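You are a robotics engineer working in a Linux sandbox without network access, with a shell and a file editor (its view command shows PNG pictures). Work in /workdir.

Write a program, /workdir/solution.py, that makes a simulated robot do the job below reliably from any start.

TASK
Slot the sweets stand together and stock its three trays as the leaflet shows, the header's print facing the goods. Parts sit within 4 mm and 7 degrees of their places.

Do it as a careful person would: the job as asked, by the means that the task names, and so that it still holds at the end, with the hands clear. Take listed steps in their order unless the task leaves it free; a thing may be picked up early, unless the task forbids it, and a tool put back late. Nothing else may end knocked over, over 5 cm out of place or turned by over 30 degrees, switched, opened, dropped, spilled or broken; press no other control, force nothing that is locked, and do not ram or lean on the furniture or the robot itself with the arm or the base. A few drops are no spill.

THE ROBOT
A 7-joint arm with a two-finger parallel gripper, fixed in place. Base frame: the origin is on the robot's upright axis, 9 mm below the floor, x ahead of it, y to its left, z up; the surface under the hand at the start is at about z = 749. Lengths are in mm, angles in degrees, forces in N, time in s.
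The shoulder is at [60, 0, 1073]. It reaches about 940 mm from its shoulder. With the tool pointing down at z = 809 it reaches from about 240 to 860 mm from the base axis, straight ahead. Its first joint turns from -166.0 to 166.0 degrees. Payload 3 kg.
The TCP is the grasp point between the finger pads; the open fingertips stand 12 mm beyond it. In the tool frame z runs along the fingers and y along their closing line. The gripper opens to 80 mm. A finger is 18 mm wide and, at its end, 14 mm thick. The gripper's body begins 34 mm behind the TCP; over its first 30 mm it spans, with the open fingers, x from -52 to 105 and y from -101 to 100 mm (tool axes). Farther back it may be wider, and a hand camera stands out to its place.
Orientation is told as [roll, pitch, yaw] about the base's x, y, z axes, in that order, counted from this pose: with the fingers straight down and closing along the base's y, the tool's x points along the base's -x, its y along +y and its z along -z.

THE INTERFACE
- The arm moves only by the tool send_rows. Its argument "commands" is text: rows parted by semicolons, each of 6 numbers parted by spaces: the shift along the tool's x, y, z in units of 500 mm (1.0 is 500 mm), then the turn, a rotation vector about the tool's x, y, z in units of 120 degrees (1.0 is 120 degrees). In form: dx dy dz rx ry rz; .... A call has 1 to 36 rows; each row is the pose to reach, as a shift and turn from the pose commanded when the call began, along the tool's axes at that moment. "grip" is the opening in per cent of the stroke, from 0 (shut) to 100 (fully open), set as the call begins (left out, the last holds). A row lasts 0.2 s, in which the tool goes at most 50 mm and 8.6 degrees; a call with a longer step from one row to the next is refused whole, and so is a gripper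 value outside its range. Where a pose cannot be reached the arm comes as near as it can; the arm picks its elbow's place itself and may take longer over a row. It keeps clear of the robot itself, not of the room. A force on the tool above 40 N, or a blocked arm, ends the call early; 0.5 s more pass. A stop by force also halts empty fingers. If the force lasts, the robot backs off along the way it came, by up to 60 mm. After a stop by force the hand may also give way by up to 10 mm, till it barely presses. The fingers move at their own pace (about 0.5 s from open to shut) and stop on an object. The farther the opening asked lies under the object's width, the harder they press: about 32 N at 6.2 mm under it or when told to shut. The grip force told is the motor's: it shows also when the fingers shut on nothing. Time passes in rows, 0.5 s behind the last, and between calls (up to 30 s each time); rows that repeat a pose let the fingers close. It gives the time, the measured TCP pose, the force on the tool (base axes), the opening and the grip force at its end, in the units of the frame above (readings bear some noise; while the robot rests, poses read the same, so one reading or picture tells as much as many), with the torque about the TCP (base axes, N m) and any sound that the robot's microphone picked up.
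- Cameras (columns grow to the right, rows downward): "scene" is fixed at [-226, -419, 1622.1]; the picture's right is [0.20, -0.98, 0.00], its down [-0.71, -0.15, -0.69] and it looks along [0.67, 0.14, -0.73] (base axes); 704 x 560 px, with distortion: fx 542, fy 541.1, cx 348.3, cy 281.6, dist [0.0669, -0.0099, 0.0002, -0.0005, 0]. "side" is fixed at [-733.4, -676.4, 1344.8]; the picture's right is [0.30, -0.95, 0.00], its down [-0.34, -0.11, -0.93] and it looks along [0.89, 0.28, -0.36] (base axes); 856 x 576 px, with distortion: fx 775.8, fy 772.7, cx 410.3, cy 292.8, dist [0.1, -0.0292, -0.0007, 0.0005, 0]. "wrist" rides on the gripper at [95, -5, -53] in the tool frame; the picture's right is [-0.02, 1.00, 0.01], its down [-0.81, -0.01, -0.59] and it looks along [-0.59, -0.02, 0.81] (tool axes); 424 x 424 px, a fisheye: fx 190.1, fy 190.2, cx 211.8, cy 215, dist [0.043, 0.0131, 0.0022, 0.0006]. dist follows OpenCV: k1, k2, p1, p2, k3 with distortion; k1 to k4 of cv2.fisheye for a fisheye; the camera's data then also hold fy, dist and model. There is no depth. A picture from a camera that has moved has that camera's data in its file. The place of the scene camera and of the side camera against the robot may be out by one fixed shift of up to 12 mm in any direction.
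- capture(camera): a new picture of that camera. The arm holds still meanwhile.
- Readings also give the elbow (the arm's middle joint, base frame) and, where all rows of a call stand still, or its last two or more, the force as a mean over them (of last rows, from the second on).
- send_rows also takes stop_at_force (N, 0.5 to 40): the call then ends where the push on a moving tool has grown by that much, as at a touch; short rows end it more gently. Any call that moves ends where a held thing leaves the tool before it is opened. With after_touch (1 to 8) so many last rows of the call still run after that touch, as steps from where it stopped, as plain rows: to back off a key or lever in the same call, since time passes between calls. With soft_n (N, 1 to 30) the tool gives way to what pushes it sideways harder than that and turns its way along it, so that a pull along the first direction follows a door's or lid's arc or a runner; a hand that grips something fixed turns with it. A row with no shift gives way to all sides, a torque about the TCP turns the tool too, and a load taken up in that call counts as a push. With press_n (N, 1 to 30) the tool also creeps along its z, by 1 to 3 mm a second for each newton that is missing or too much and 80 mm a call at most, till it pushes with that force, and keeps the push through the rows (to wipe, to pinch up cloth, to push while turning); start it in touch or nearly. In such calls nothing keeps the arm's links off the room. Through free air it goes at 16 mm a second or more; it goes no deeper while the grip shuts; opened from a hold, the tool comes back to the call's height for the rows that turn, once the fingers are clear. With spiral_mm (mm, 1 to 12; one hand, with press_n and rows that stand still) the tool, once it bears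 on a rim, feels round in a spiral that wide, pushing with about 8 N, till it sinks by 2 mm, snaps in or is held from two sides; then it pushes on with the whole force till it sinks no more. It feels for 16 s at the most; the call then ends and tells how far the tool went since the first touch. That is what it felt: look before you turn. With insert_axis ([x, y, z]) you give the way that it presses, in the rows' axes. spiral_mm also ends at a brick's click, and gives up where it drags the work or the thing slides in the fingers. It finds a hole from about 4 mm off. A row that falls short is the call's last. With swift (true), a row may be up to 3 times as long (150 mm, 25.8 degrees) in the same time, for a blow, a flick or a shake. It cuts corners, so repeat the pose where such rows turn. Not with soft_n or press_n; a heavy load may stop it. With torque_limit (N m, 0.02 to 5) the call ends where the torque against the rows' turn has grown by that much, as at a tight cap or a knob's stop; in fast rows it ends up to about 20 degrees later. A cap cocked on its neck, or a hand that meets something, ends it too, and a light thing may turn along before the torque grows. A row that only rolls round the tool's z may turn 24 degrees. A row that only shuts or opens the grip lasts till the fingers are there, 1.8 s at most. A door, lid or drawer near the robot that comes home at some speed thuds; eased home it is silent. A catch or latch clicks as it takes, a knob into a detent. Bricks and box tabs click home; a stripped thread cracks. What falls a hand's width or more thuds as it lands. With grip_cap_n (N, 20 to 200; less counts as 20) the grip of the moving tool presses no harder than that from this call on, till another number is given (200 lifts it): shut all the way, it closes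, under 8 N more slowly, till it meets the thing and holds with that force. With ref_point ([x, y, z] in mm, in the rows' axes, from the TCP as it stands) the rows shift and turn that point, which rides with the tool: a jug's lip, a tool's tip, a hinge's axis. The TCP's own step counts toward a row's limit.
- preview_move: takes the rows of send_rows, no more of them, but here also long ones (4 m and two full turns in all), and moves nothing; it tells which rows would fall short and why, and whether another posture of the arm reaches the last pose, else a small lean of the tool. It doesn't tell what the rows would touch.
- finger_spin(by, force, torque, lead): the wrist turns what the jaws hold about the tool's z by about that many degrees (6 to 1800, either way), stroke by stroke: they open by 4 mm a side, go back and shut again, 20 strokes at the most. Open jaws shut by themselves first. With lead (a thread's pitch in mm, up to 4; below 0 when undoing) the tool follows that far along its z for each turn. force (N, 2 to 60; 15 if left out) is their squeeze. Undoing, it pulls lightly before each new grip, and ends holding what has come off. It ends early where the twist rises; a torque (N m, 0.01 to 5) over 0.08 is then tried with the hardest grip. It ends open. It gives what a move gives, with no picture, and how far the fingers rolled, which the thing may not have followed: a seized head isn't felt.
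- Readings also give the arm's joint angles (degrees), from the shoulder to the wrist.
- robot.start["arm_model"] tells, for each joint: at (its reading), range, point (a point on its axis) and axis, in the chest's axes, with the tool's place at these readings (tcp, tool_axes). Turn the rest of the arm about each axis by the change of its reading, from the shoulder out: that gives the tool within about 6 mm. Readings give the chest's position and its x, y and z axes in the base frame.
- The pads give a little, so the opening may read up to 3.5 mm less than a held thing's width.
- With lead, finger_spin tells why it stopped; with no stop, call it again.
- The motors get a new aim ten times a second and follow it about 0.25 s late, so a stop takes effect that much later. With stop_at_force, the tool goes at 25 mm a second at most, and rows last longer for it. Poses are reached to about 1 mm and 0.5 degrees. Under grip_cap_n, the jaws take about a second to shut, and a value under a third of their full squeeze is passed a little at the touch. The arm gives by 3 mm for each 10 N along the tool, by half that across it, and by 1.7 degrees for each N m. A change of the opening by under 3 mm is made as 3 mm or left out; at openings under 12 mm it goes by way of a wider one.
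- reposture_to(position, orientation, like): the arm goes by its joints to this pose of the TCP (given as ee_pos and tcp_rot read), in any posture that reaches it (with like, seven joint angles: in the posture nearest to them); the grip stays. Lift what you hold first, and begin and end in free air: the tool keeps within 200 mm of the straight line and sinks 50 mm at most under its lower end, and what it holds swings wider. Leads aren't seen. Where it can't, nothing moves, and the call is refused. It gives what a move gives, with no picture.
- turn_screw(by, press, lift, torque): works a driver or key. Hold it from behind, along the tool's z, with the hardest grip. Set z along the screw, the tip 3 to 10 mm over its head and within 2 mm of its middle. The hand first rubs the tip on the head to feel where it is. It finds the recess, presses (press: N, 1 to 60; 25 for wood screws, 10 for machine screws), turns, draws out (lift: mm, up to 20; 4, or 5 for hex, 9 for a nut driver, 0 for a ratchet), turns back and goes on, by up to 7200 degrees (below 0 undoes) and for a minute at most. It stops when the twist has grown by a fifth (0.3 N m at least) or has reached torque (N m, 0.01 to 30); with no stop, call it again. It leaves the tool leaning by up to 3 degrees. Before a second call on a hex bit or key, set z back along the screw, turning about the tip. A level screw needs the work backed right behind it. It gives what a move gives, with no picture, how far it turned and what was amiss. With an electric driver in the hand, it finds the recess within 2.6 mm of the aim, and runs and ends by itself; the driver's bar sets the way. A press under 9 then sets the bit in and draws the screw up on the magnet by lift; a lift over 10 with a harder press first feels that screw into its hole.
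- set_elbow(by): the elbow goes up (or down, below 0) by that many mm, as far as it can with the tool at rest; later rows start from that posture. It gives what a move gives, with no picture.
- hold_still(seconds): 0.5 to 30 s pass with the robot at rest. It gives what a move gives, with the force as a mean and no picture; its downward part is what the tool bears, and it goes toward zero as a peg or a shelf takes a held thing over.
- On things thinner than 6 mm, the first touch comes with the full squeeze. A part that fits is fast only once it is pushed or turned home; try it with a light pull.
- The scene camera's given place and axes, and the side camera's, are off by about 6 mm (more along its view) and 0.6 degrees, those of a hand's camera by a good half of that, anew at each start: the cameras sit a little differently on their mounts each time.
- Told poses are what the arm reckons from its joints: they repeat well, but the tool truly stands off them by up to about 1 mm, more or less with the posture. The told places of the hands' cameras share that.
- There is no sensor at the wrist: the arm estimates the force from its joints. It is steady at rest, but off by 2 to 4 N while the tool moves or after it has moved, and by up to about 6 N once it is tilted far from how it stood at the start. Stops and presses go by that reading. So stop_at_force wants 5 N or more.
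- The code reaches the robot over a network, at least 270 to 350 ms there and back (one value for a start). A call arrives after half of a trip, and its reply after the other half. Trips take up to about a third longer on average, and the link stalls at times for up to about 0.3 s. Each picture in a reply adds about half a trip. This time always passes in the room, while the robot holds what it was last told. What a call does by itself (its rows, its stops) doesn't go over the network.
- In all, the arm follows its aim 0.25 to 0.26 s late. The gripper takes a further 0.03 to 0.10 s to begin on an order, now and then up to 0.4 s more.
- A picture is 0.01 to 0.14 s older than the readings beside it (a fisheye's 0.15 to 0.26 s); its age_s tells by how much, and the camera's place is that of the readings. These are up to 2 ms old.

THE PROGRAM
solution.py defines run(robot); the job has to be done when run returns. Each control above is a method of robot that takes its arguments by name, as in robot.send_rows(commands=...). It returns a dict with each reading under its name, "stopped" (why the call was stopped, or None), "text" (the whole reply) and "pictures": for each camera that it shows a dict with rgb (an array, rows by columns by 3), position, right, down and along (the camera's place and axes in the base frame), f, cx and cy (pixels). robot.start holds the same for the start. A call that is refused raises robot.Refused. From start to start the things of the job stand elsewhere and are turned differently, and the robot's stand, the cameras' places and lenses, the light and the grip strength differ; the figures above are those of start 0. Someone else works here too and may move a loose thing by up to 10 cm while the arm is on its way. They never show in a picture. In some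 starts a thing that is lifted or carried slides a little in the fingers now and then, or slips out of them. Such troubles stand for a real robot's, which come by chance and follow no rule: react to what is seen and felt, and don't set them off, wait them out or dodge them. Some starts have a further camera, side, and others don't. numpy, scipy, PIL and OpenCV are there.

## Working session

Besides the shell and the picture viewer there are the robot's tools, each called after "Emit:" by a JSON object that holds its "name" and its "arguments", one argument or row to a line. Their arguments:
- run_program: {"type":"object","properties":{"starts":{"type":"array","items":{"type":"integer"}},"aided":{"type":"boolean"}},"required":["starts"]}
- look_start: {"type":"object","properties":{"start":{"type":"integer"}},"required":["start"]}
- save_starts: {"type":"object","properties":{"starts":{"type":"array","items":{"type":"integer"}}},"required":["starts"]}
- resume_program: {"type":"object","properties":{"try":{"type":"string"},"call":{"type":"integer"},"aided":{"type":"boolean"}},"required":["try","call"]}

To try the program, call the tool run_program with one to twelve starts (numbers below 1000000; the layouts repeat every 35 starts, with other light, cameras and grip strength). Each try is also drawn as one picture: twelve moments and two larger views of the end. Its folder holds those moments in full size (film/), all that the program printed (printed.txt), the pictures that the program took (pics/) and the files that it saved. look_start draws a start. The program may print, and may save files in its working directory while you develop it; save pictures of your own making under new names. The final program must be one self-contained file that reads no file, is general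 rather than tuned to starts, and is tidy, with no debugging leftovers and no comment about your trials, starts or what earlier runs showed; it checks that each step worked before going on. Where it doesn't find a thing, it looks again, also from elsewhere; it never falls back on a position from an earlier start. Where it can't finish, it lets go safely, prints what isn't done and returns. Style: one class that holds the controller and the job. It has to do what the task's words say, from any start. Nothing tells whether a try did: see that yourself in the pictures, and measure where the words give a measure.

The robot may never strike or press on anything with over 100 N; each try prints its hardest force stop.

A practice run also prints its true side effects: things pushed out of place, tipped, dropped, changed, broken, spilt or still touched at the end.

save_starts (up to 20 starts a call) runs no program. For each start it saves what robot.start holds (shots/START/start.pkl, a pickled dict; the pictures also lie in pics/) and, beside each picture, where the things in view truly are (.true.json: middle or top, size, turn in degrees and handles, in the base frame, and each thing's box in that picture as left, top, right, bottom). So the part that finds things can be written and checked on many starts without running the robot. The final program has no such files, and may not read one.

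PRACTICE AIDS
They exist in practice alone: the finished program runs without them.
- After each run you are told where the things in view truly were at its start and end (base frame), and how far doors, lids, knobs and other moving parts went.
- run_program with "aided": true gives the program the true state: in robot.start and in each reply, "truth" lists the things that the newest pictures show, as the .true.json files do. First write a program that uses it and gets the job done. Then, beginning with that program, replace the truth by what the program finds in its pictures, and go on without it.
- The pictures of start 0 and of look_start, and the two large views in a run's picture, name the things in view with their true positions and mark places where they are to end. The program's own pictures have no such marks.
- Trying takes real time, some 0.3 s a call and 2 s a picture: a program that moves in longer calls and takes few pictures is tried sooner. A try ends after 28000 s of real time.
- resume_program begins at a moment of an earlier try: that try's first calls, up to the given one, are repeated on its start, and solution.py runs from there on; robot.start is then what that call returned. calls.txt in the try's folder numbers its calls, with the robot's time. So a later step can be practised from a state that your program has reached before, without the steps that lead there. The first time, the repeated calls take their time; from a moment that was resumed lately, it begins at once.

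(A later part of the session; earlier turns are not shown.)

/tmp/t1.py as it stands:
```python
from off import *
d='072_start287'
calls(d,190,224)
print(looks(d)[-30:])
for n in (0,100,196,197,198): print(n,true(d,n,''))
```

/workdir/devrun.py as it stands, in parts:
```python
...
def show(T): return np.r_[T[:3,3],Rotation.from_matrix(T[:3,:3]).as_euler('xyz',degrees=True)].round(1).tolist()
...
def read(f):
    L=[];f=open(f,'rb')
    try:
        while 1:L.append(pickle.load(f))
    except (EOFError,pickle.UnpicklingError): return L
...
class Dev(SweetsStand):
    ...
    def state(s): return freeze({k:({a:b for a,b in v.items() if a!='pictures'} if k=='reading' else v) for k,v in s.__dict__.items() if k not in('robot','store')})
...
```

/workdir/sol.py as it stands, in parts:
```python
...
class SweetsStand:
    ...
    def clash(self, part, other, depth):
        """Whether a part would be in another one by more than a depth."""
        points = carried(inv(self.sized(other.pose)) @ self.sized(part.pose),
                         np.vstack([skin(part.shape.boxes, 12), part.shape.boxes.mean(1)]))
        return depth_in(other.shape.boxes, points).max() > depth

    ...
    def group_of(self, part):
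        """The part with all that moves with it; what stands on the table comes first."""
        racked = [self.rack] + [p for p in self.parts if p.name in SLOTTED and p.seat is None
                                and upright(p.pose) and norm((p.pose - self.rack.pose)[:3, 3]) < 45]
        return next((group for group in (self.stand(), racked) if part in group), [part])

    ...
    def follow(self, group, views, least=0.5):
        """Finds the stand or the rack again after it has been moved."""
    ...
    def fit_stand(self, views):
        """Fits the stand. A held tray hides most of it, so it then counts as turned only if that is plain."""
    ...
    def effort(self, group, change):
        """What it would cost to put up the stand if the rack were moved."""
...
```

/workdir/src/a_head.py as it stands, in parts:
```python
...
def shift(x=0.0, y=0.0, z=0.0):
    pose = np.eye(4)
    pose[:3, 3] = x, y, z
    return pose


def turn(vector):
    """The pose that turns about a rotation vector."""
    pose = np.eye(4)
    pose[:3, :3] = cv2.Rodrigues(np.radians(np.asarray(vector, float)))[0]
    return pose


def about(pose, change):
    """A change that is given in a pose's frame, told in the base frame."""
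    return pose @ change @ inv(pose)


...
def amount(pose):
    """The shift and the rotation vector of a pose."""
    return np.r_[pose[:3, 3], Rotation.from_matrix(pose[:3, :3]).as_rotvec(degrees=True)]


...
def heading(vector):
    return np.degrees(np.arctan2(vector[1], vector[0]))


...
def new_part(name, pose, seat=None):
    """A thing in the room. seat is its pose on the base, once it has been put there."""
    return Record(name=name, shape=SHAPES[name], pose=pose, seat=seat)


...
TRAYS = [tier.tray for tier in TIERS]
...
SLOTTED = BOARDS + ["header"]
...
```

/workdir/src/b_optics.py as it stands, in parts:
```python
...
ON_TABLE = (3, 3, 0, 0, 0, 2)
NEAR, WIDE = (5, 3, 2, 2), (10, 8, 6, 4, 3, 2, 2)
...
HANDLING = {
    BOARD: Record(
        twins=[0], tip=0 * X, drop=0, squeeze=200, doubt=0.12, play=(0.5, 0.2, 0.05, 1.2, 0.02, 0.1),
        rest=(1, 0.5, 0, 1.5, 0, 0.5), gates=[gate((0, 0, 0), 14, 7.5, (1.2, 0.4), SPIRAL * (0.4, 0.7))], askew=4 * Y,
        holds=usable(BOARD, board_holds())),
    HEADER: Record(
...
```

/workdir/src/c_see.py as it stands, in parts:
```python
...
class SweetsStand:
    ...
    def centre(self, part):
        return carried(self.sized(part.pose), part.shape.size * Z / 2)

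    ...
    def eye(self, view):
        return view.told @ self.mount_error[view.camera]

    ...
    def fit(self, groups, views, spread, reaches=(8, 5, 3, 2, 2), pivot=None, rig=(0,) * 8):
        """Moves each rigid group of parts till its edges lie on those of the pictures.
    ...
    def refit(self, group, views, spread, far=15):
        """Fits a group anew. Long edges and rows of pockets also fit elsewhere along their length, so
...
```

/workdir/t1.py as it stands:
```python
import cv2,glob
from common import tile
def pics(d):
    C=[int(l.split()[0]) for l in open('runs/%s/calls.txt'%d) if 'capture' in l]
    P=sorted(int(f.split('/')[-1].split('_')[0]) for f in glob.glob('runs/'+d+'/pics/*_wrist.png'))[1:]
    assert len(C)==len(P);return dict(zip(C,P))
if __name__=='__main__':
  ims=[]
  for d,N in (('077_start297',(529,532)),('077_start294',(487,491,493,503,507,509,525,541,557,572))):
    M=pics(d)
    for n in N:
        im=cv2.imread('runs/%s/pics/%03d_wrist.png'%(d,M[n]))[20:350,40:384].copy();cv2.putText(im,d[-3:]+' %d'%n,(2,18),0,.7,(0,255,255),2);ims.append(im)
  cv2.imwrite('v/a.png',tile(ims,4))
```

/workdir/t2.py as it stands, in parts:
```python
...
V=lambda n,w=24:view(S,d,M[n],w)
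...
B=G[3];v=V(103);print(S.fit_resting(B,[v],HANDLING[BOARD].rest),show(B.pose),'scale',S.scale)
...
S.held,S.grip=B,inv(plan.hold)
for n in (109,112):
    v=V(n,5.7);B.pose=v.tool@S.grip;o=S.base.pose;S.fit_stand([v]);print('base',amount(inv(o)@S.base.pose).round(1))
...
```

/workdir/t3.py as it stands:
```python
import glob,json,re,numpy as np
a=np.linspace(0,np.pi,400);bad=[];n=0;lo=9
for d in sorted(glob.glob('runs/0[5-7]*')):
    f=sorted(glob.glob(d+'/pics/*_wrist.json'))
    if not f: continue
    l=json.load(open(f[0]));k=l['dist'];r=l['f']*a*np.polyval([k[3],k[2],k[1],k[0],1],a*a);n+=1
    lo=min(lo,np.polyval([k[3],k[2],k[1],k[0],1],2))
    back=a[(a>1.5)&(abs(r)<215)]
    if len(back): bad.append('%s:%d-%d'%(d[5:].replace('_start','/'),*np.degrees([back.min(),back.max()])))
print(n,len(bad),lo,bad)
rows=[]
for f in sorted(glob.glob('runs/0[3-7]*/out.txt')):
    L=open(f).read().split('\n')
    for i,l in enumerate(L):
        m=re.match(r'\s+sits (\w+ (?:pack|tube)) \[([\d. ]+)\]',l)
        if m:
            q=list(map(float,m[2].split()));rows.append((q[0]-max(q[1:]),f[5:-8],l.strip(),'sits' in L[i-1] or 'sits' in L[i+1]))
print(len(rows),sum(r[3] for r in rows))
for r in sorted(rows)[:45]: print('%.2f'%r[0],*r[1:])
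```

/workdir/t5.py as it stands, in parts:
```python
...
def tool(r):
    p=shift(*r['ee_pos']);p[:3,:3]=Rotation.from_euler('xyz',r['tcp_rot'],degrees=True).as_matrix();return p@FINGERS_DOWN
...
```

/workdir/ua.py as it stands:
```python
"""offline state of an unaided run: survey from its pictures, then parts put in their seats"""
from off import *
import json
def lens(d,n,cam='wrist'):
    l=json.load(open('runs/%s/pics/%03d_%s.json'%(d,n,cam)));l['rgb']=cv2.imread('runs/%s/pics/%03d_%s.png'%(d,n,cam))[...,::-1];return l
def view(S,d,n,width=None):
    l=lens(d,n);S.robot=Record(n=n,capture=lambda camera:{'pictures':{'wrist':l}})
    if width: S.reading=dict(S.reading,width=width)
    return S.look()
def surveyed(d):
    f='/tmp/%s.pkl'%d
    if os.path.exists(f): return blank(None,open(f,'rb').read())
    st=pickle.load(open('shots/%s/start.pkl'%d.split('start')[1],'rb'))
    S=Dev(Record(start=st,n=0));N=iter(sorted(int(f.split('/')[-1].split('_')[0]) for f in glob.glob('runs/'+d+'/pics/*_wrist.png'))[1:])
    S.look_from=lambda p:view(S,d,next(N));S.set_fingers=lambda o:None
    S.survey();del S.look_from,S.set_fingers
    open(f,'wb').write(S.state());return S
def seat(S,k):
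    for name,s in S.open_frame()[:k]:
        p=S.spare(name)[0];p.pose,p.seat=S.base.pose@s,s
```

View /workdir/v/a.png

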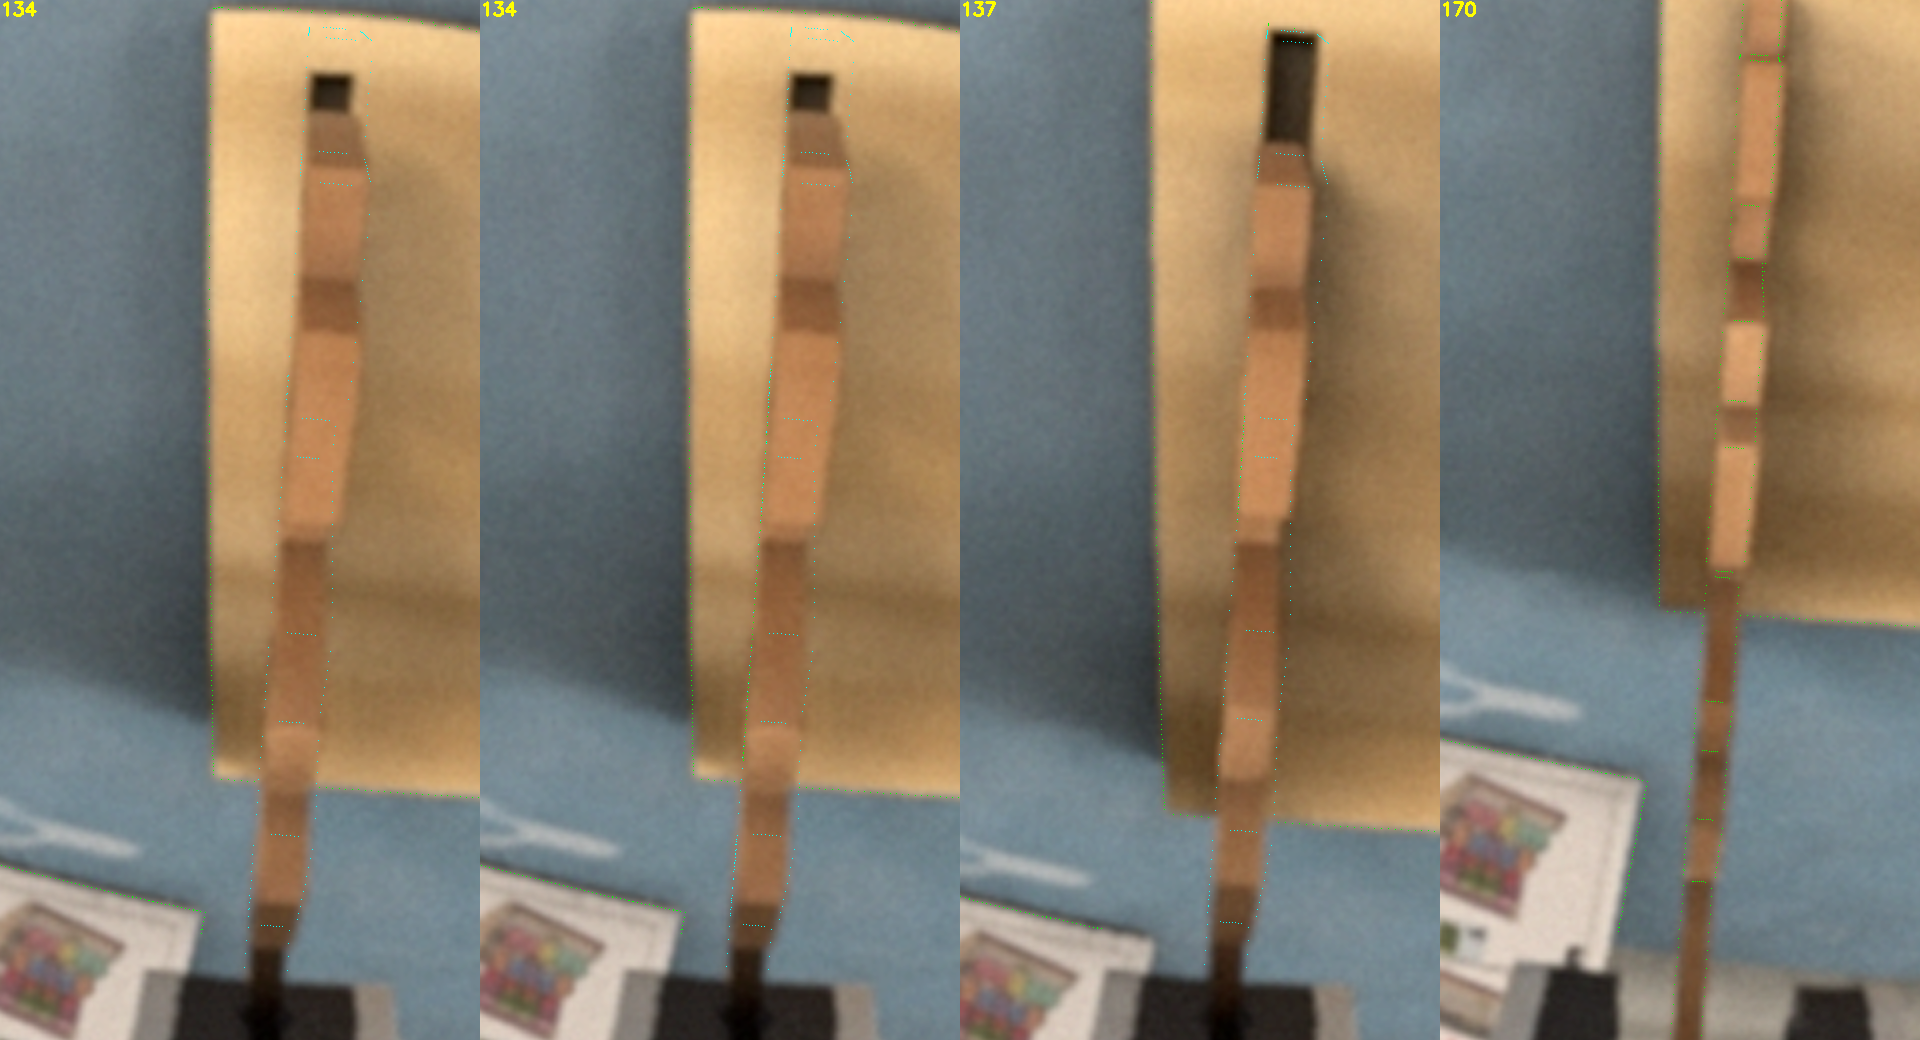

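```bash
cd /workdir; python3 - <<'E'
s=open('t2.py').read()
s=s[:s.index('for n in (109,112)')]+'''
open('s307a.pkl','wb').write(S.state())
for n in (109,112):
    v=V(n,5.7);g=B.pose=v.tool@S.grip;S.fit_stand([v])
    frame = shift(*S.tool[:3, 3]) @ turn((heading(S.tool[:3, 1]) - 90) * Z)
    print(n,'firm',S.fit([[B]],[v],(0.3, 0.25, 0.5, 0.1, 0.2, 0.1),(3,2,2),frame))
    for sag,a in [(0,a) for a in (0,2.5,-2.5,5,-5,8,-8,-11,-14,-17,-20,-24)]+[(z,0) for z in (5,10,15,20)]:
        B.pose=about(frame,shift(z=-sag)@turn(a*Y))@g
        q=S.fit([[B]],[v],(0, 0.25, 4, 0.1, 4, 0.1),WIDE,frame);r=amount(inv(frame)@B.pose@inv(g)@frame).round(1)[[0,2,4]]
        B.pose=about(frame,shift(z=-sag)@turn(a*Y))@g
        q2=S.fit([[B]],[v],(4, 0.25, 4, 0.1, 4, 0.1),WIDE,frame)
        print('  ',sag,a,q.round(2),r,q2.round(2),amount(inv(frame)@B.pose@inv(g)@frame).round(1)[[0,2,4]])
'''
open('t3.py','w').write(s)
E
python3 t3.py
```

```text
True
0.8671351315625091 [221.4, 746.4, 751.8, 0.1, 0.0, 142.8] scale 0.9274399625139664
hold [18.5, 0.0, 77.9, 0.0, -20.0, 0.0] [3.6, -0.9, 129.1, -0.4, -20.0, 0.2]
109 firm [0.47408684]
   0 0 [0.56] [-0.  -0.8  2.7] [0.54] [-0.3 -0.7  2.3]
   0 2.5 [0.55] [-0.  -0.8  2.7] [0.55] [-0.3 -0.7  2.3]
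   0 -2.5 [0.57] [ 0.  -2.6 -3.3] [0.55] [ 0.7 -3.4 -2.6]
   0 5 [0.55] [-0.  -0.8  2.7] [0.55] [-1.6  1.5  0.3]
   0 -5 [0.54] [ 0.  -2.6 -3.3] [0.56] [ 0.7 -3.4 -2.6]
   0 8 [0.45] [-0.   1.1  5.9] [0.49] [ 1.6 -0.6  9.9]
   0 -8 [0.55] [ 0.   0.2 -8.6] [0.56] [ 2.2 -2.2 -6.7]
   0 -11 [0.55] [ 0.   0.2 -8.6] [0.57] [ 3.6 -3.7 -5.3]
   0 -14 [0.62] [  0.    3.4 -15. ] [0.59] [  8.9  -4.2 -11. ]
   0 -17 [0.59] [  0.    0.2 -15.6] [0.59] [  8.9  -4.2 -11.1]
   0 -20 [0.59] [  0.1   0.2 -15.6] [0.56] [  8.7  -4.1 -11.2]
   0 -24 [0.54] [  0.1  -3.1 -30.7] [0.53] [  1.7  -3.4 -29.6]
   5 0 [0.54] [-0.1 -3.2  1.2] [0.56] [-1.1 -3.1 -1.2]
   10 0 [0.62] [ -0.4 -13.5   2.1] [0.61] [ -1.4 -11.9   1.2]
   15 0 [0.57] [ -0.4 -16.8   1.7] [0.6] [  1.5 -16.4   4.1]
   20 0 [0.57] [ -0.5 -16.8   1.5] [0.6] [  0.3 -17.2   2.6]
112 firm [0.41883175]
   0 0 [0.41] [-0.  -2.2  0.6] [0.48] [ 1.3 -3.7  0.5]
   0 2.5 [0.42] [-0.  -2.2  0.6] [0.5] [ 1.4 -3.6  0.6]
   0 -2.5 [0.43] [-0.  -3.6  0.3] [0.49] [ 1.3 -3.7  0.5]
   0 5 [0.39] [-0.   0.9  6.1] [0.42] [ 2.1 -1.2  7.9]
   0 -5 [0.46] [ 0.  -2.7 -6.3] [0.55] [ 2.6 -5.7 -3.6]
   0 8 [0.38] [-0.   0.9  6.1] [0.42] [ 2.1 -1.2  7.9]
   0 -8 [0.44] [  0.    1.3 -12.3] [0.47] [ 3.2 -2.9 -9.9]
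   0 -11 [0.43] [  0.    1.3 -12.4] [0.47] [ 3.2 -2.8 -9.9]
   0 -14 [0.43] [  0.    1.3 -12.4] [0.46] [ 3.2 -2.8 -9.9]
   0 -17 [0.54] [  0.    2.1 -17.4] [0.57] [  5.9  -3.  -13.1]
   0 -20 [0.53] [  0.1   2.  -17.4] [0.57] [  5.9  -3.  -13.1]
   0 -24 [0.54] [  0.1   2.  -17.4] [0.58] [  5.8  -3.  -13.2]
   5 0 [0.54] [ 0.2 -4.7 -2.9] [0.51] [-1.2 -4.3 -1.7]
   10 0 [0.54] [  0.4 -13.6  -1.9] [0.5] [-3.4 -7.1 -3.4]
   15 0 [0.59] [  0.  -17.2  -0.1] [0.53] [  1.4 -16.8   1.4]
   20 0 [0.58] [  0.  -17.3  -0.1] [0.59] [  0.2 -17.4   0.1]
```

```bash
cd /workdir; cat > t4.py <<'E'
from ua import *
from t1 import pics
d='079_start311';M=pics(d);S=surveyed(d)
V=lambda n,w=24:view(S,d,M[n],w)
G=S.group_of(S.rack);home=S.rack.pose;centre=shift(*home[:3,3]);inward=heading(S.shoulder-centre[:3,3])
print('home',show(home),'inward',inward,[(p.name,show(p.pose)) for p in S.parts if p.name in TRAYS+SLOTTED+['base']])
for (pull,aside),angle in itertools.product([(0,0),(20,0),(38,0),(38,45),(38,-45)],(0,-11,11,-22,22)):
    change=shift(*pull*turn((inward+aside)*Z)[:3,0])@about(centre,turn(angle*Z))
    cl={o.name for p in G for o in S.parts if o not in G and S.clash(new_part(p.name,change@p.pose),o,-8)}
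    print(pull,aside,angle,cl or round(S.effort(G,change)),end='; ')
vs=[V(n) for n in (54,57,60)];print('\n',S.follow(G,vs))
for p in G: S.refit([p],vs,ON_TABLE if p is S.rack else HANDLING[p.shape].rest)
print('now',show(S.rack.pose),amount(turn(-inward*Z)@inv(centre)@S.rack.pose@inv(home)@centre@turn(inward*Z)).round(1),S.effort(G,np.eye(4)))
S.rack_home=inv(S.rack.pose)@home
open('s311a.pkl','wb').write(S.state())
E
time python3 t4.py
```

```text
home [821.4, 431.2, 742.5, 0.0, 0.0, -1.4] inward -150.46594839979244 [('base', [649.4, 155.9, 742.5, 0.0, 0.0, -1.0]), ('header', [855.7, 430.2, 747.4, 0.0, 0.0, -0.6]), ('side board', [822.9, 430.8, 747.4, 0.0, 0.0, 88.6]), ('side board', [787.8, 431.6, 747.4, 0.0, 0.0, 88.9]), ('brown tray', [432.2, 466.9, 742.5, 0.0, 0.0, 9.6]), ('black tray', [505.1, 535.3, 742.5, 0.0, 0.0, 9.5]), ('white tray', [672.3, 542.0, 742.5, 0.0, 0.0, 11.6])]
0 0 0 2028; 0 0 -11 3000; 0 0 11 2024; 0 0 -22 2036; 0 0 22 2023; 20 0 0 2024; 20 0 -11 2022; 20 0 11 2023; 20 0 -22 2021; 20 0 22 1045; 38 0 0 2015; 38 0 -11 72; 38 0 11 1039; 38 0 -22 53; 38 0 22 {'white tray'}; 38 45 0 {'base'}; 38 45 -11 2016; 38 45 11 1048; 38 45 -22 1051; 38 45 22 1043; 38 -45 0 2017; 38 -45 -11 {'white tray'}; 38 -45 11 2023; 38 -45 -22 {'white tray'}; 38 -45 22 {'white tray'}; 
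 True
now [805.8, 414.4, 742.5, 0.0, 0.0, -15.6] [ 21.8   7.    0.    0.    0.  -14.1] 2017.117373440176
real	0m13.930s
user	0m15.811s
sys	0m0.152s
```

```bash
cd /workdir && wc -l src/*.py && cat src/f_handle.py | sed -n 1,420p
```

```text
   279 src/a_head.py
   210 src/b_optics.py
   350 src/c_see.py
   204 src/d_move.py
   352 src/e_find.py
   637 src/f_handle.py
  2032 total

    # -------------------------------------------------------------------------------- planning

    def access(self, reliefs, pose, width, plays, drop=0.0):
        """The cheapest way to have the hand round a part at a tool pose: its cost, the fingers'
        opening and how far above the pose the hand has to stay. The hand comes from straight
        above, so its fingers have to be nearly level with each other."""
        slant = abs(pose[2, 1])
        strain = (max(self.strain(pose), self.strain(shift(z=HOVER + 20) @ pose)) + 20 * slant
                  if slant < 0.35 else np.inf)
        strain += sum(15 * (norm(amount(inv(other) @ pose)) < 20) for other in self.thwarted)
        ways = [(np.inf, 0, 0)]
        for play in plays if strain < np.inf else ():
            opening = np.clip(width + play, 12.5, STROKE)
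            points = self.bulk(pose, opening)
            rise = max(0, self.overlap(reliefs[0], points))
            if rise <= drop:
                tight = sum(3 * (self.overlap(relief, points) - relief.margin > rise) for relief in reliefs[1:])
                ways.append((strain + tight + rise / 2 + 16 / play, opening, rise))
        return min(ways)

    def plan(self, part, goal, start=None):
        """The best way to hold a part both where it is and at a goal, or None. The fingertips may
        graze what a fallen part lies on."""
        how = HANDLING[part.shape]
        start = part.pose if start is None else start
        graze, drop = 2 * (not upright(start)), max(how.drop, 2 * (not upright(goal)))
        reliefs = [self.relief(margin, part) for margin in (1, 3, 7)]
        best = None
        for way in sorted(how.holds, key=lambda way: way.cost):
            bound = (best.cost if best else np.inf) - way.cost
            pose, width = self.offset(*way.place) @ way.pose, way.width * self.scale
            if bound < 3:
                break
            (taking, opening, _), first = min(
                (self.access(reliefs, start @ turn(a * Z) @ pose, width, (18, 12, 6), graze), a) for a in how.twins)
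            if taking >= bound:
                continue
            (putting, release, rise), last = min(
                (self.access(reliefs, goal @ turn(a * Z) @ pose, width, (10, 5), drop), a) for a in how.twins)
            if taking + putting < bound:
                best = Record(part=part, cost=way.cost + taking + putting, hold=turn(first * Z) @ pose, width=width,
                              twin=turn((last - first) * Z), opening=opening, release=release, rise=rise,
                              start=start, goal=goal, seat=None)
        return best

    def presses(self, reliefs, places):
        """The tool poses in which shut fingers can press on one of the places, the best first."""
        ways = [(way.cost + self.access(reliefs, shift(z=2) @ place @ way.pose, 0, [12])[0], place @ way.pose)
                for place in places for way in PRESSES]
        return [pose for cost, pose in sorted(ways, key=lambda one: one[0]) if cost < np.inf]

    # -------------------------------------------------------------------------------- handling

    def feel(self, goal):
        """Goes slowly to a pose unless the arm touches something; one stop by force may be noise."""
        arrived = self.slide(self.stepped(goal), step=5, stop_at_force=9)
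        if not arrived and "blocked" not in self.reading["text"]:
            arrived = self.slide(self.stepped(goal), step=5, stop_at_force=9)
        if not arrived:
            self.thwarted.append(goal)
        return arrived

    def pick(self, plan):
        """Looks from above whether a part and its neighbours are still there, and grasps it."""
        part = plan.part
        self.set_fingers(plan.opening)
        grasp = part.pose @ plan.hold
        high = self.overlap(self.relief(TRAVEL_MARGIN, floor=GOODS_HEIGHT), self.bulk(grasp, plan.opening))
        for height in (high, HOVER) if high > HOVER + 25 else (max(high, HOVER),):
            above = self.posed(self.within_reach(self.stance(shift(z=height) @ part.pose @ plan.hold)))
            if height < high:
                self.slide(above)
            else:
                self.travel(above)
            view = self.look()
            if (self.strays([view], part.pose[:3, 3], 160)
                    or self.fit_resting(part, [view], HANDLING[part.shape].rest) < 0.5
                    or norm((part.pose @ plan.hold - grasp)[:3, 3]) > 6):
                raise Setback(f"things have moved round the {part.name}")
        self.grasp(plan)

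    def grasp(self, plan):
        part = plan.part
        if not self.feel(part.pose @ plan.hold):
            raise Setback(f"something is in the way of the {part.name}")
        self.set_fingers(0, grip_cap_n=HANDLING[part.shape].squeeze)
        print("   width", self.reading["width"], round(plan.width, 1), self.reading["finger_force"])
        if abs(self.reading["width"] - plan.width) > min(4, plan.width / 2):
            self.set_fingers(plan.opening)
            raise Setback(f"the fingers missed the {part.name}")
        slip = amount(inv(self.tool) @ part.pose @ plan.hold) * [1, 0, 1, 0, 1, 0]
        self.held, self.grip, self.task = part, motion(slip) @ inv(plan.hold), plan
        plan.start, part.pose, part.seat = part.pose, self.tool @ self.grip, None

    def sight_held(self, view):
        """Fits the held part: close to how it was gripped, unless it has plainly slid since."""
        part = self.held
        frame = shift(*self.tool[:3, 3]) @ turn((heading(self.tool[:3, 1]) - 90) * Z)
        gripped = part.pose = self.tool @ self.grip
        firm, = self.fit([[part]], [view], (0.3, 0.25, 0.5 if part.shape is BOARD else 0.05, 0.1, 0.2, 0.1),
                         (3, 2, 2), frame)
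        best, pose = firm + HANDLING[part.shape].doubt, part.pose
        for sag, angle in [(0, a) for a in (0, 2.5, -2.5, 5, -5, 8, -8)] + [(z, 0) for z in (5, 10, 15, 20)]:
            part.pose = about(frame, shift(z=-sag) @ turn(angle * Y)) @ gripped
            quality = self.fit([[part]], [view], (0, 0.25, 4, 0.1, 4, 0.1), WIDE, frame)[0] - 0.05 * bool(sag)
            if quality > best:
                best, pose, self.grip = quality, part.pose, inv(self.tool) @ part.pose
        part.pose = pose

    def holds_tray(self):
        return self.held is not None and self.held.name in TRAYS

    def fit_stand(self, views):
        """Fits the stand. A held tray hides most of it, so it then counts as turned only if that is plain."""
        stand = self.stand()
        if not self.showing(stand, views, 60):
            return
        if self.holds_tray():
            firm, = self.fit([stand], views, (0.4, 0.4, 0.3, 0, 0, 0), NEAR)
            poses = [part.pose for part in stand]
            free, = self.fit([stand], views, (1, 1, 0.3, 0, 0, 0.5), NEAR)
            if free < firm + 0.06:
                set_poses(stand, poses)
            found = max(firm, free) > 0.55
        else:
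            found = any(self.fit([stand], views, (3, 3, 0.3, 0, 0, 1), reaches)[0] > least
                        for reaches, least in ((NEAR, 0.75), (WIDE, 0.5)))
        if not found:
            raise Setback("the stand has moved")

    def sight(self, support):
        """Sees in one picture where the held part is and where it is to go."""
        view = self.look()
        self.sight_held(view)
        self.fit_stand([view])
        if support.shape not in (BASE, BOARD):
            self.fit([[support]], [view], HANDLING[support.shape].play, (3, 2, 2))

    def release(self, opening):
        self.held = None
        self.set_fingers(opening)
        self.slide(shift(z=HOVER) @ self.tool, step=8)

    def support(self, model, place):
        """The part of the stand that bears a part at a place on the base."""
        return min((part for part in self.stand() if part.shape is BEARERS[model]),
                   key=lambda part: norm(part.seat[:3, 3] - place))

    def entries(self, plan):
        """The held part's gates, with the parts that they lead into, and its tipped pose on the
        base. Of a tray, the end away from the camera goes first; of the header, which turns easily
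        in the fingers, the end nearer to them."""
        how, seat = HANDLING[plan.part.shape], plan.seat
        lopsided = plan.part.shape is HEADER and abs(plan.hold[1, 3]) > 15
        flip = turn(180 * Z * (plan.hold[1, 3] < 0 if lopsided else plan.hold[1, 0] > 0.5))
        entries = []
        for gate in how.gates:
            point = carried(flip, gate.point) * self.scale
            place = carried(self.offset(z=gate.rim) @ seat @ plan.twin, point)
            support = self.support(plan.part.shape, place)
            entries.append(Record(gate=gate, point=point, support=support, tries=0,
                                  rim=carried(inv(support.seat), place)))
        return entries, seat @ plan.twin @ about(flip, turn(how.tip))

    def gap(self, entry):
        """The way from a gate's point on the held part to its rim."""
        return carried(entry.support.pose, entry.rim) - carried(self.held.pose, entry.point)

    def passed(self, entry):
        return self.gap(entry)[2] > entry.gate.depth / 2

    def enter(self, entry, tipped):
        """One try to pass a gate. The arm gives where the part meets the rim; it is then lifted again."""
        part, axes = self.held, self.base.pose[:2, :2]
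        if entry.tries == len(entry.gate.nudges):
            self.thwarted.append(self.base.pose @ self.task.seat @ self.task.twin @ self.task.hold)
            raise Setback(f"the {part.name} does not go in")
        nudge = entry.gate.nudges[entry.tries]
        entry.tries += 1
        point = carried(inv(self.tool) @ part.pose, entry.point)
        goal = self.tool if tipped is None else self.base.pose @ tipped @ inv(part.pose) @ self.tool
        target = carried(entry.support.pose, entry.rim) + [*axes @ nudge, 2.5]
        above = self.stepped(shift(*target - carried(goal, point)) @ goal, point, (axes / entry.gate.slack).T,
                             0.01 if tipped is None else (0.5, 0.5, 0.3))
        stroke = entry.gate.depth + 2.5
        path = [about(self.base.pose, shift(*way)) @ above for way in [*entry.gate.sway, -stroke * Z]]
        arrived = self.slide(above, above, *path, step=2.1, stop_at_force=2 * entry.gate.depth)
        print("   gate", entry.gate.point[1:], nudge.round(1), self.passed(entry), (-self.gap(entry) @ self.base.pose[:3, :3]).round(1), "stop" if self.reading["stopped"] else self.reading["ft_force"][2])
        if not self.passed(entry):
            self.slide(shift(z=stroke + 1 if arrived else round(self.gap(entry)[2] + 4)) @ self.tool)

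    def thread(self, plan, entries, tipped):
        """Takes the held part through its gates, and tells whether it got through. The header is left
        standing on the posts when it does not sink into them, or turns in the fingers as it meets them."""
        part = plan.part
        while not all(map(self.passed, entries)):
            self.sight(entries[0].support)
            entry = next((entry for entry in entries if not self.passed(entry)), entries[-1])
            turned = norm(amount(self.grip @ plan.hold)[3:]) > 7
            if entry in entries[2:] and entry.tries >= (2 if turned else len(entry.gate.nudges)):
                return False
            steady = entry in entries[1:][-1:] and norm(amount(inv(self.base.pose @ tipped) @ part.pose)[3]) < 1
            self.enter(entry, None if steady else tipped)
            if entry in entries[3:] and self.passed(entry):
                self.sight_held(self.look())
        return True

    def lift(self):
        """Lifts the hand and what it holds. If a tight slot takes the stand along, it puts all back and lets go."""
        part, low = self.held, self.tool
        slotted = part and part.name in SLOTTED and any(self.clash(part, other, -2) for other in self.stand())
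        self.slide(shift(z=HANDLING[part.shape].gates[0].rim + 11 if slotted else 25) @ low, step=5)
        if slotted and not self.follow(self.stand(), [self.look()], 0.75):
            self.slide(low, step=4, stop_at_force=20)
            self.release(self.task.opening)
            raise Setback(f"the {part.name} is stuck in the stand")

    def ends(self, plan):
        """How high the lower and the higher end of a part are over its seat, in lengths of the drawing."""
        corners = plan.part.shape.size * [[0.5, 0.5, 0], [-0.5, -0.5, 0]]
        return np.sort(carried(inv(self.sized(self.base.pose @ plan.seat)) @ self.sized(plan.part.pose), corners)[:, 2])

    def bring(self, plan, entries, tipped):
        """Takes the held part to just above its first gate, unless it is a part of the stand that is already in it."""
        part, gate = plan.part, entries[0].gate
        aside = amount(inv(self.base.pose @ tipped) @ part.pose)[[0, 1, 5]]
        if part.name not in GOODS and norm(aside) < 13 and self.ends(plan)[1] < gate.rim - gate.depth / 2:
            return
        rim = gate.rim * self.scale + 2.1 * norm(HANDLING[part.shape].tip)

        def over(height):
            return shift(z=height) @ self.base.pose @ tipped @ inv(part.pose) @ self.tool

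        self.lift()
        ahead = about(self.base.pose, shift(0 if part.name in GOODS else -8))
        points = carried(self.sized(ahead @ self.base.pose @ tipped), skin(part.shape.boxes, 4))
        high = max(rim + 8, self.overlap(self.relief(6, part), points)) + 12
        self.travel(ahead @ over(high))
        self.sight(entries[0].support)
        self.slide(self.stepped(over(high)))
        if not self.feel(over(rim + 4)):
            raise Setback(f"something is in the place of the {part.name}")

    def level(self, plan):
        """The pose of a part as it would be in its seat, but at the place where it is."""
        pose = self.base.pose @ plan.seat @ plan.twin
        pose[:2, 3] = plan.part.pose[:2, 3]
        return pose

    def lower(self, plan):
        """Takes the held part from its last gate down into its seat."""
        part, level, gates = plan.part, self.level(plan), HANDLING[plan.part.shape].gates
        height = plan.rise + 2 if plan.rise else -1.5 if part.name in GOODS else -3
        for force in (10, 22):
            goal = shift(z=height) @ level @ inv(part.pose) @ self.tool
            if len(gates) == 1:
                goal = shift(z=round((goal - self.tool)[2, 3])) @ self.tool
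            if (self.slide(self.stepped(goal, (inv(self.tool) @ part.pose)[:3, 3]), step=2, stop_at_force=force)
                    or (part.pose - level)[2, 3] < plan.rise + 1):
                break
        print("   off", amount(about(inv(self.base.pose @ plan.seat), part.pose @ inv(self.base.pose @ plan.seat @ plan.twin))).round(1), self.reading["ft_force"])
        if (part.pose - level)[2, 3] > max(height + 1.5, 3):
            self.sight_held(self.look())
            low, high = self.ends(plan) / gates[-1].rim
            print("   ends", self.ends(plan).round(1))
            if low > 0.5 if part.shape is BOARD else high > 0.75:
                raise Setback(f"the {part.name} has caught on the rim")

    def insert(self, plan):
        """Takes the held part to its seat, lets go and checks that it sits there."""
        part, seat = plan.part, plan.seat
        entries, tipped = self.entries(plan)
        self.bring(plan, entries, tipped)
        if self.thread(plan, entries, tipped):
            self.lower(plan)
        self.release(plan.release)
        part.pose, part.seat = self.level(plan) @ inv(plan.twin), seat
        if part.name in GOODS and self.open_steps():
            self.check_seats([part], [self.look()])
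            if part.seat is seat:
                return
            part.pose, part.seat = self.base.pose @ seat, seat
        if part.shape is BOARD:
            self.press_home(part, seat)
        else:
            self.inspect()
        self.straighten()
        if part.seat is None:
            raise Setback(f"the {part.name} does not sit right")

    def press_home(self, board, seat):
        """Presses with shut fingers on a board's front tab, which the tight slot holds back, and then
        on whichever end is seen to stand high, unless that lies on the slot's rim. The seam between
        the fingers crosses the board, so that the fingertips bear on its whole thickness."""
        for force in (25, 30, 35):
            place = board.pose @ (self.offset(POST, 0, 180) if board.pose[2, 0] > 0.01 else self.offset(-68, 0, 40))
            poses = self.presses([self.relief(margin) for margin in (1, 7, 14)], [place])
            for pose in sorted(poses, key=lambda pose: abs(pose[:3, 1] @ place[:3, 1]) > 0.75)[:1]:
                self.travel(shift(z=30) @ pose)
                self.set_fingers(0)
                self.slide(pose, shift(z=-4) @ self.base.pose @ seat @ inv(board.pose) @ pose,
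                           step=3, stop_at_force=force)
                print("   press", force, self.stance(pose).round(), (self.tool - pose)[:3, 3].round(1), self.reading["ft_force"])
                self.slide(shift(z=30) @ self.tool, step=3)
            board.pose, board.seat = self.base.pose @ seat, seat
            self.inspect()
            if board.seat is seat or norm((board.pose - self.base.pose @ seat)[:2, 3]) > 4:
                return

    def check_seats(self, parts, views):
        """Fits parts of the stand in and over their seats; those that are not in them lose their seat."""
        self.fit_stand(views)
        bearers = [BEARERS[part.shape] for part in self.stand()[1:]]
        for part in parts:
            seated = self.fit_resting(part, views, HANDLING[part.shape].play)
            if part.shape in bearers:
                continue
            fits = [(seated + 0.1, part.pose), self.fit_askew(part, views)]
            quality, part.pose = max(fits, key=lambda one: one[0])
            error = carried(inv(self.base.pose @ part.seat), part.pose[:3, 3])
            print("   sits", part.name, np.round([f[0] for f in fits], 2), error.round(1), (tilt(part.pose[:3, 2]) @ self.base.pose[:3, :3]).round(1)[:2])
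            highest = abs(error[2]) + abs(part.pose[2, :2]) @ part.shape.size[:2] / 2
            if (quality < 0.55 or norm(error[:2]) > 7 or highest > 3.5 + 2.5 * (part.name in GOODS)
                    or norm(tilt(part.pose[:3, 2])) > 5):
                part.seat = None
            else:
                part.pose = fits[0][1]

    def inspect(self):
        """Looks at the stand from above each of its sides and checks all that is in it. Goods that
        seem to be out of their pockets are checked again with pictures from all round them."""
        views = []
        for y in SIDES:
            target = carried(self.sized(self.base.pose), [20, 0.8 * y, 90])
            twist = self.stance(shift(*target - self.base.pose[:3, 3]) @ self.base.pose @ FINGERS_DOWN)[5]
            views.append(self.look_from(self.vantage(target, 270, np.clip(twist, -90, 180))))
        self.fit_stand(views)
        self.fit([[self.base]], views, ON_TABLE, (3, 2, 2))
        pockets = [(part, part.seat) for part in self.stand() if part.name in GOODS]
        self.check_seats(self.stand()[1:], views)
        for part, seat in pockets:
            if part.seat is None:
                around = [self.look_from(self.vantage(self.centre(part), 250, twist)) for twist in (90, 0, -70)]
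                part.pose, part.seat = self.base.pose @ seat, seat
                self.check_seats([part], views + around)
        for part in self.stand():
            if part.shape is HEADER and self.print_side(views, part) < -0.3:
                part.pose, part.seat = part.pose @ turn(180 * Z), None

    def straighten(self):
        """The boards have play in the base, so they may lean. Draws them upright: one by one while
        they are bare, and later by the header."""
        frame = self.stand()[1:]
        bare = all(part.shape is BOARD for part in frame)
        for part in 2 * [part for part in frame if bare or part.shape is HEADER]:
            seat, plan = part.seat, self.plan(part, part.pose)
            if seat is None or plan is None:
                continue
            lean = ((inv(self.base.pose) @ part.pose - seat) @ plan.hold)[1, 3]
            if abs(lean) > 1.8:
                print("   leant", round(lean, 1))
                self.pick(plan)
                part.seat = seat
                self.slide(self.stepped(about(self.base.pose, shift(y=-lean)) @ self.tool), step=1, stop_at_force=15)
                self.release(plan.opening)
                part.pose = self.base.pose @ seat
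                self.inspect()

    def set_down(self, plan):
        """Puts the held part on the table."""
        def over(height):
            return shift(z=plan.rise + height) @ plan.goal @ plan.twin @ inv(self.held.pose) @ self.tool

        self.travel(over(20))
        self.sight_held(self.look())
        self.slide(over(15), over(-3), step=2, stop_at_force=8)
        self.release(plan.release)
        plan.part.pose = plan.goal @ plan.twin

    def distance(self, places, parts, behind=False):
        """How far places on the table are from parts and, if asked, from what lies behind them for the arm."""
        ground = np.vstack([carried(self.sized(p.pose), skin(p.shape.boxes, 15)) - self.shoulder for p in parts])[:, :2]
        if behind:
            ground = np.vstack([factor * ground for factor in np.linspace(1, 1.6, 7)])
        return cKDTree(ground).query(places - self.shoulder[:2])[0]

    def room(self, places, part):
        """How much room a part would have at places on the table. The hand needs more of it at and
        behind the stand and the leaflet."""
        return np.minimum(self.distance(places, [other for other in self.parts if other is not part]),
                          self.distance(places, [self.base, self.leaflet], behind=True) - 80)

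    def free_spots(self, part):
        """Upright poses on the table with room round them."""
        grid = self.shoulder[:2] + [radius * turn(bearing * Z)[:2, 0]
                                    for radius in range(380, 720, 20) for bearing in range(-120, 120, 2)]
        grid = grid[self.area.find_simplex(grid) >= 0]
        room = self.room(grid, part).clip(None, part.shape.size.max() / 2 + 90)
        order = np.argsort(norm(grid - part.pose[:2, 3], axis=1) / 30 - room)
        return [shift(*grid[k], self.table) @ turn(yaw * Z) for k in order[:12:4] for yaw in range(0, 180, 30)]

    def move_aside(self, part, goal=None):
        """Stands a part on a free spot, and on one from which it can be taken to its goal, if given.
        What lies so that the hand cannot stand it up is first laid down another way round."""
        spots = self.free_spots(part) if self.plan(part, part.pose) else []
        stages = [(spot, goal) for spot in spots]
        if part.name in GOODS + BOARDS and not upright(part.pose):
            fall = max((pose @ turn(a * Z) for pose, _ in falls(part.shape) for a in (0, 180)),
                       key=lambda pose: pose[2, :3] @ part.pose[2, :3])
            stages += [(spot @ turn(a * Z) @ self.scaled(fall), spot @ turn(heading(fall[:2, 1]) * Z - 90 * Z))
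                       for spot in spots for a in (0, 180)]
        relief, points = self.relief(5, part), skin(part.shape.boxes, 8)
        for spot, after in stages:
            if (self.overlap(relief, carried(self.sized(spot), points)) < relief.margin + 1
                    and (after is None or self.plan(part, after, spot)) and (plan := self.plan(part, spot))):
                self.pick(plan)
                self.set_down(plan)
                self.moved_aside.append(part)
                return True
```

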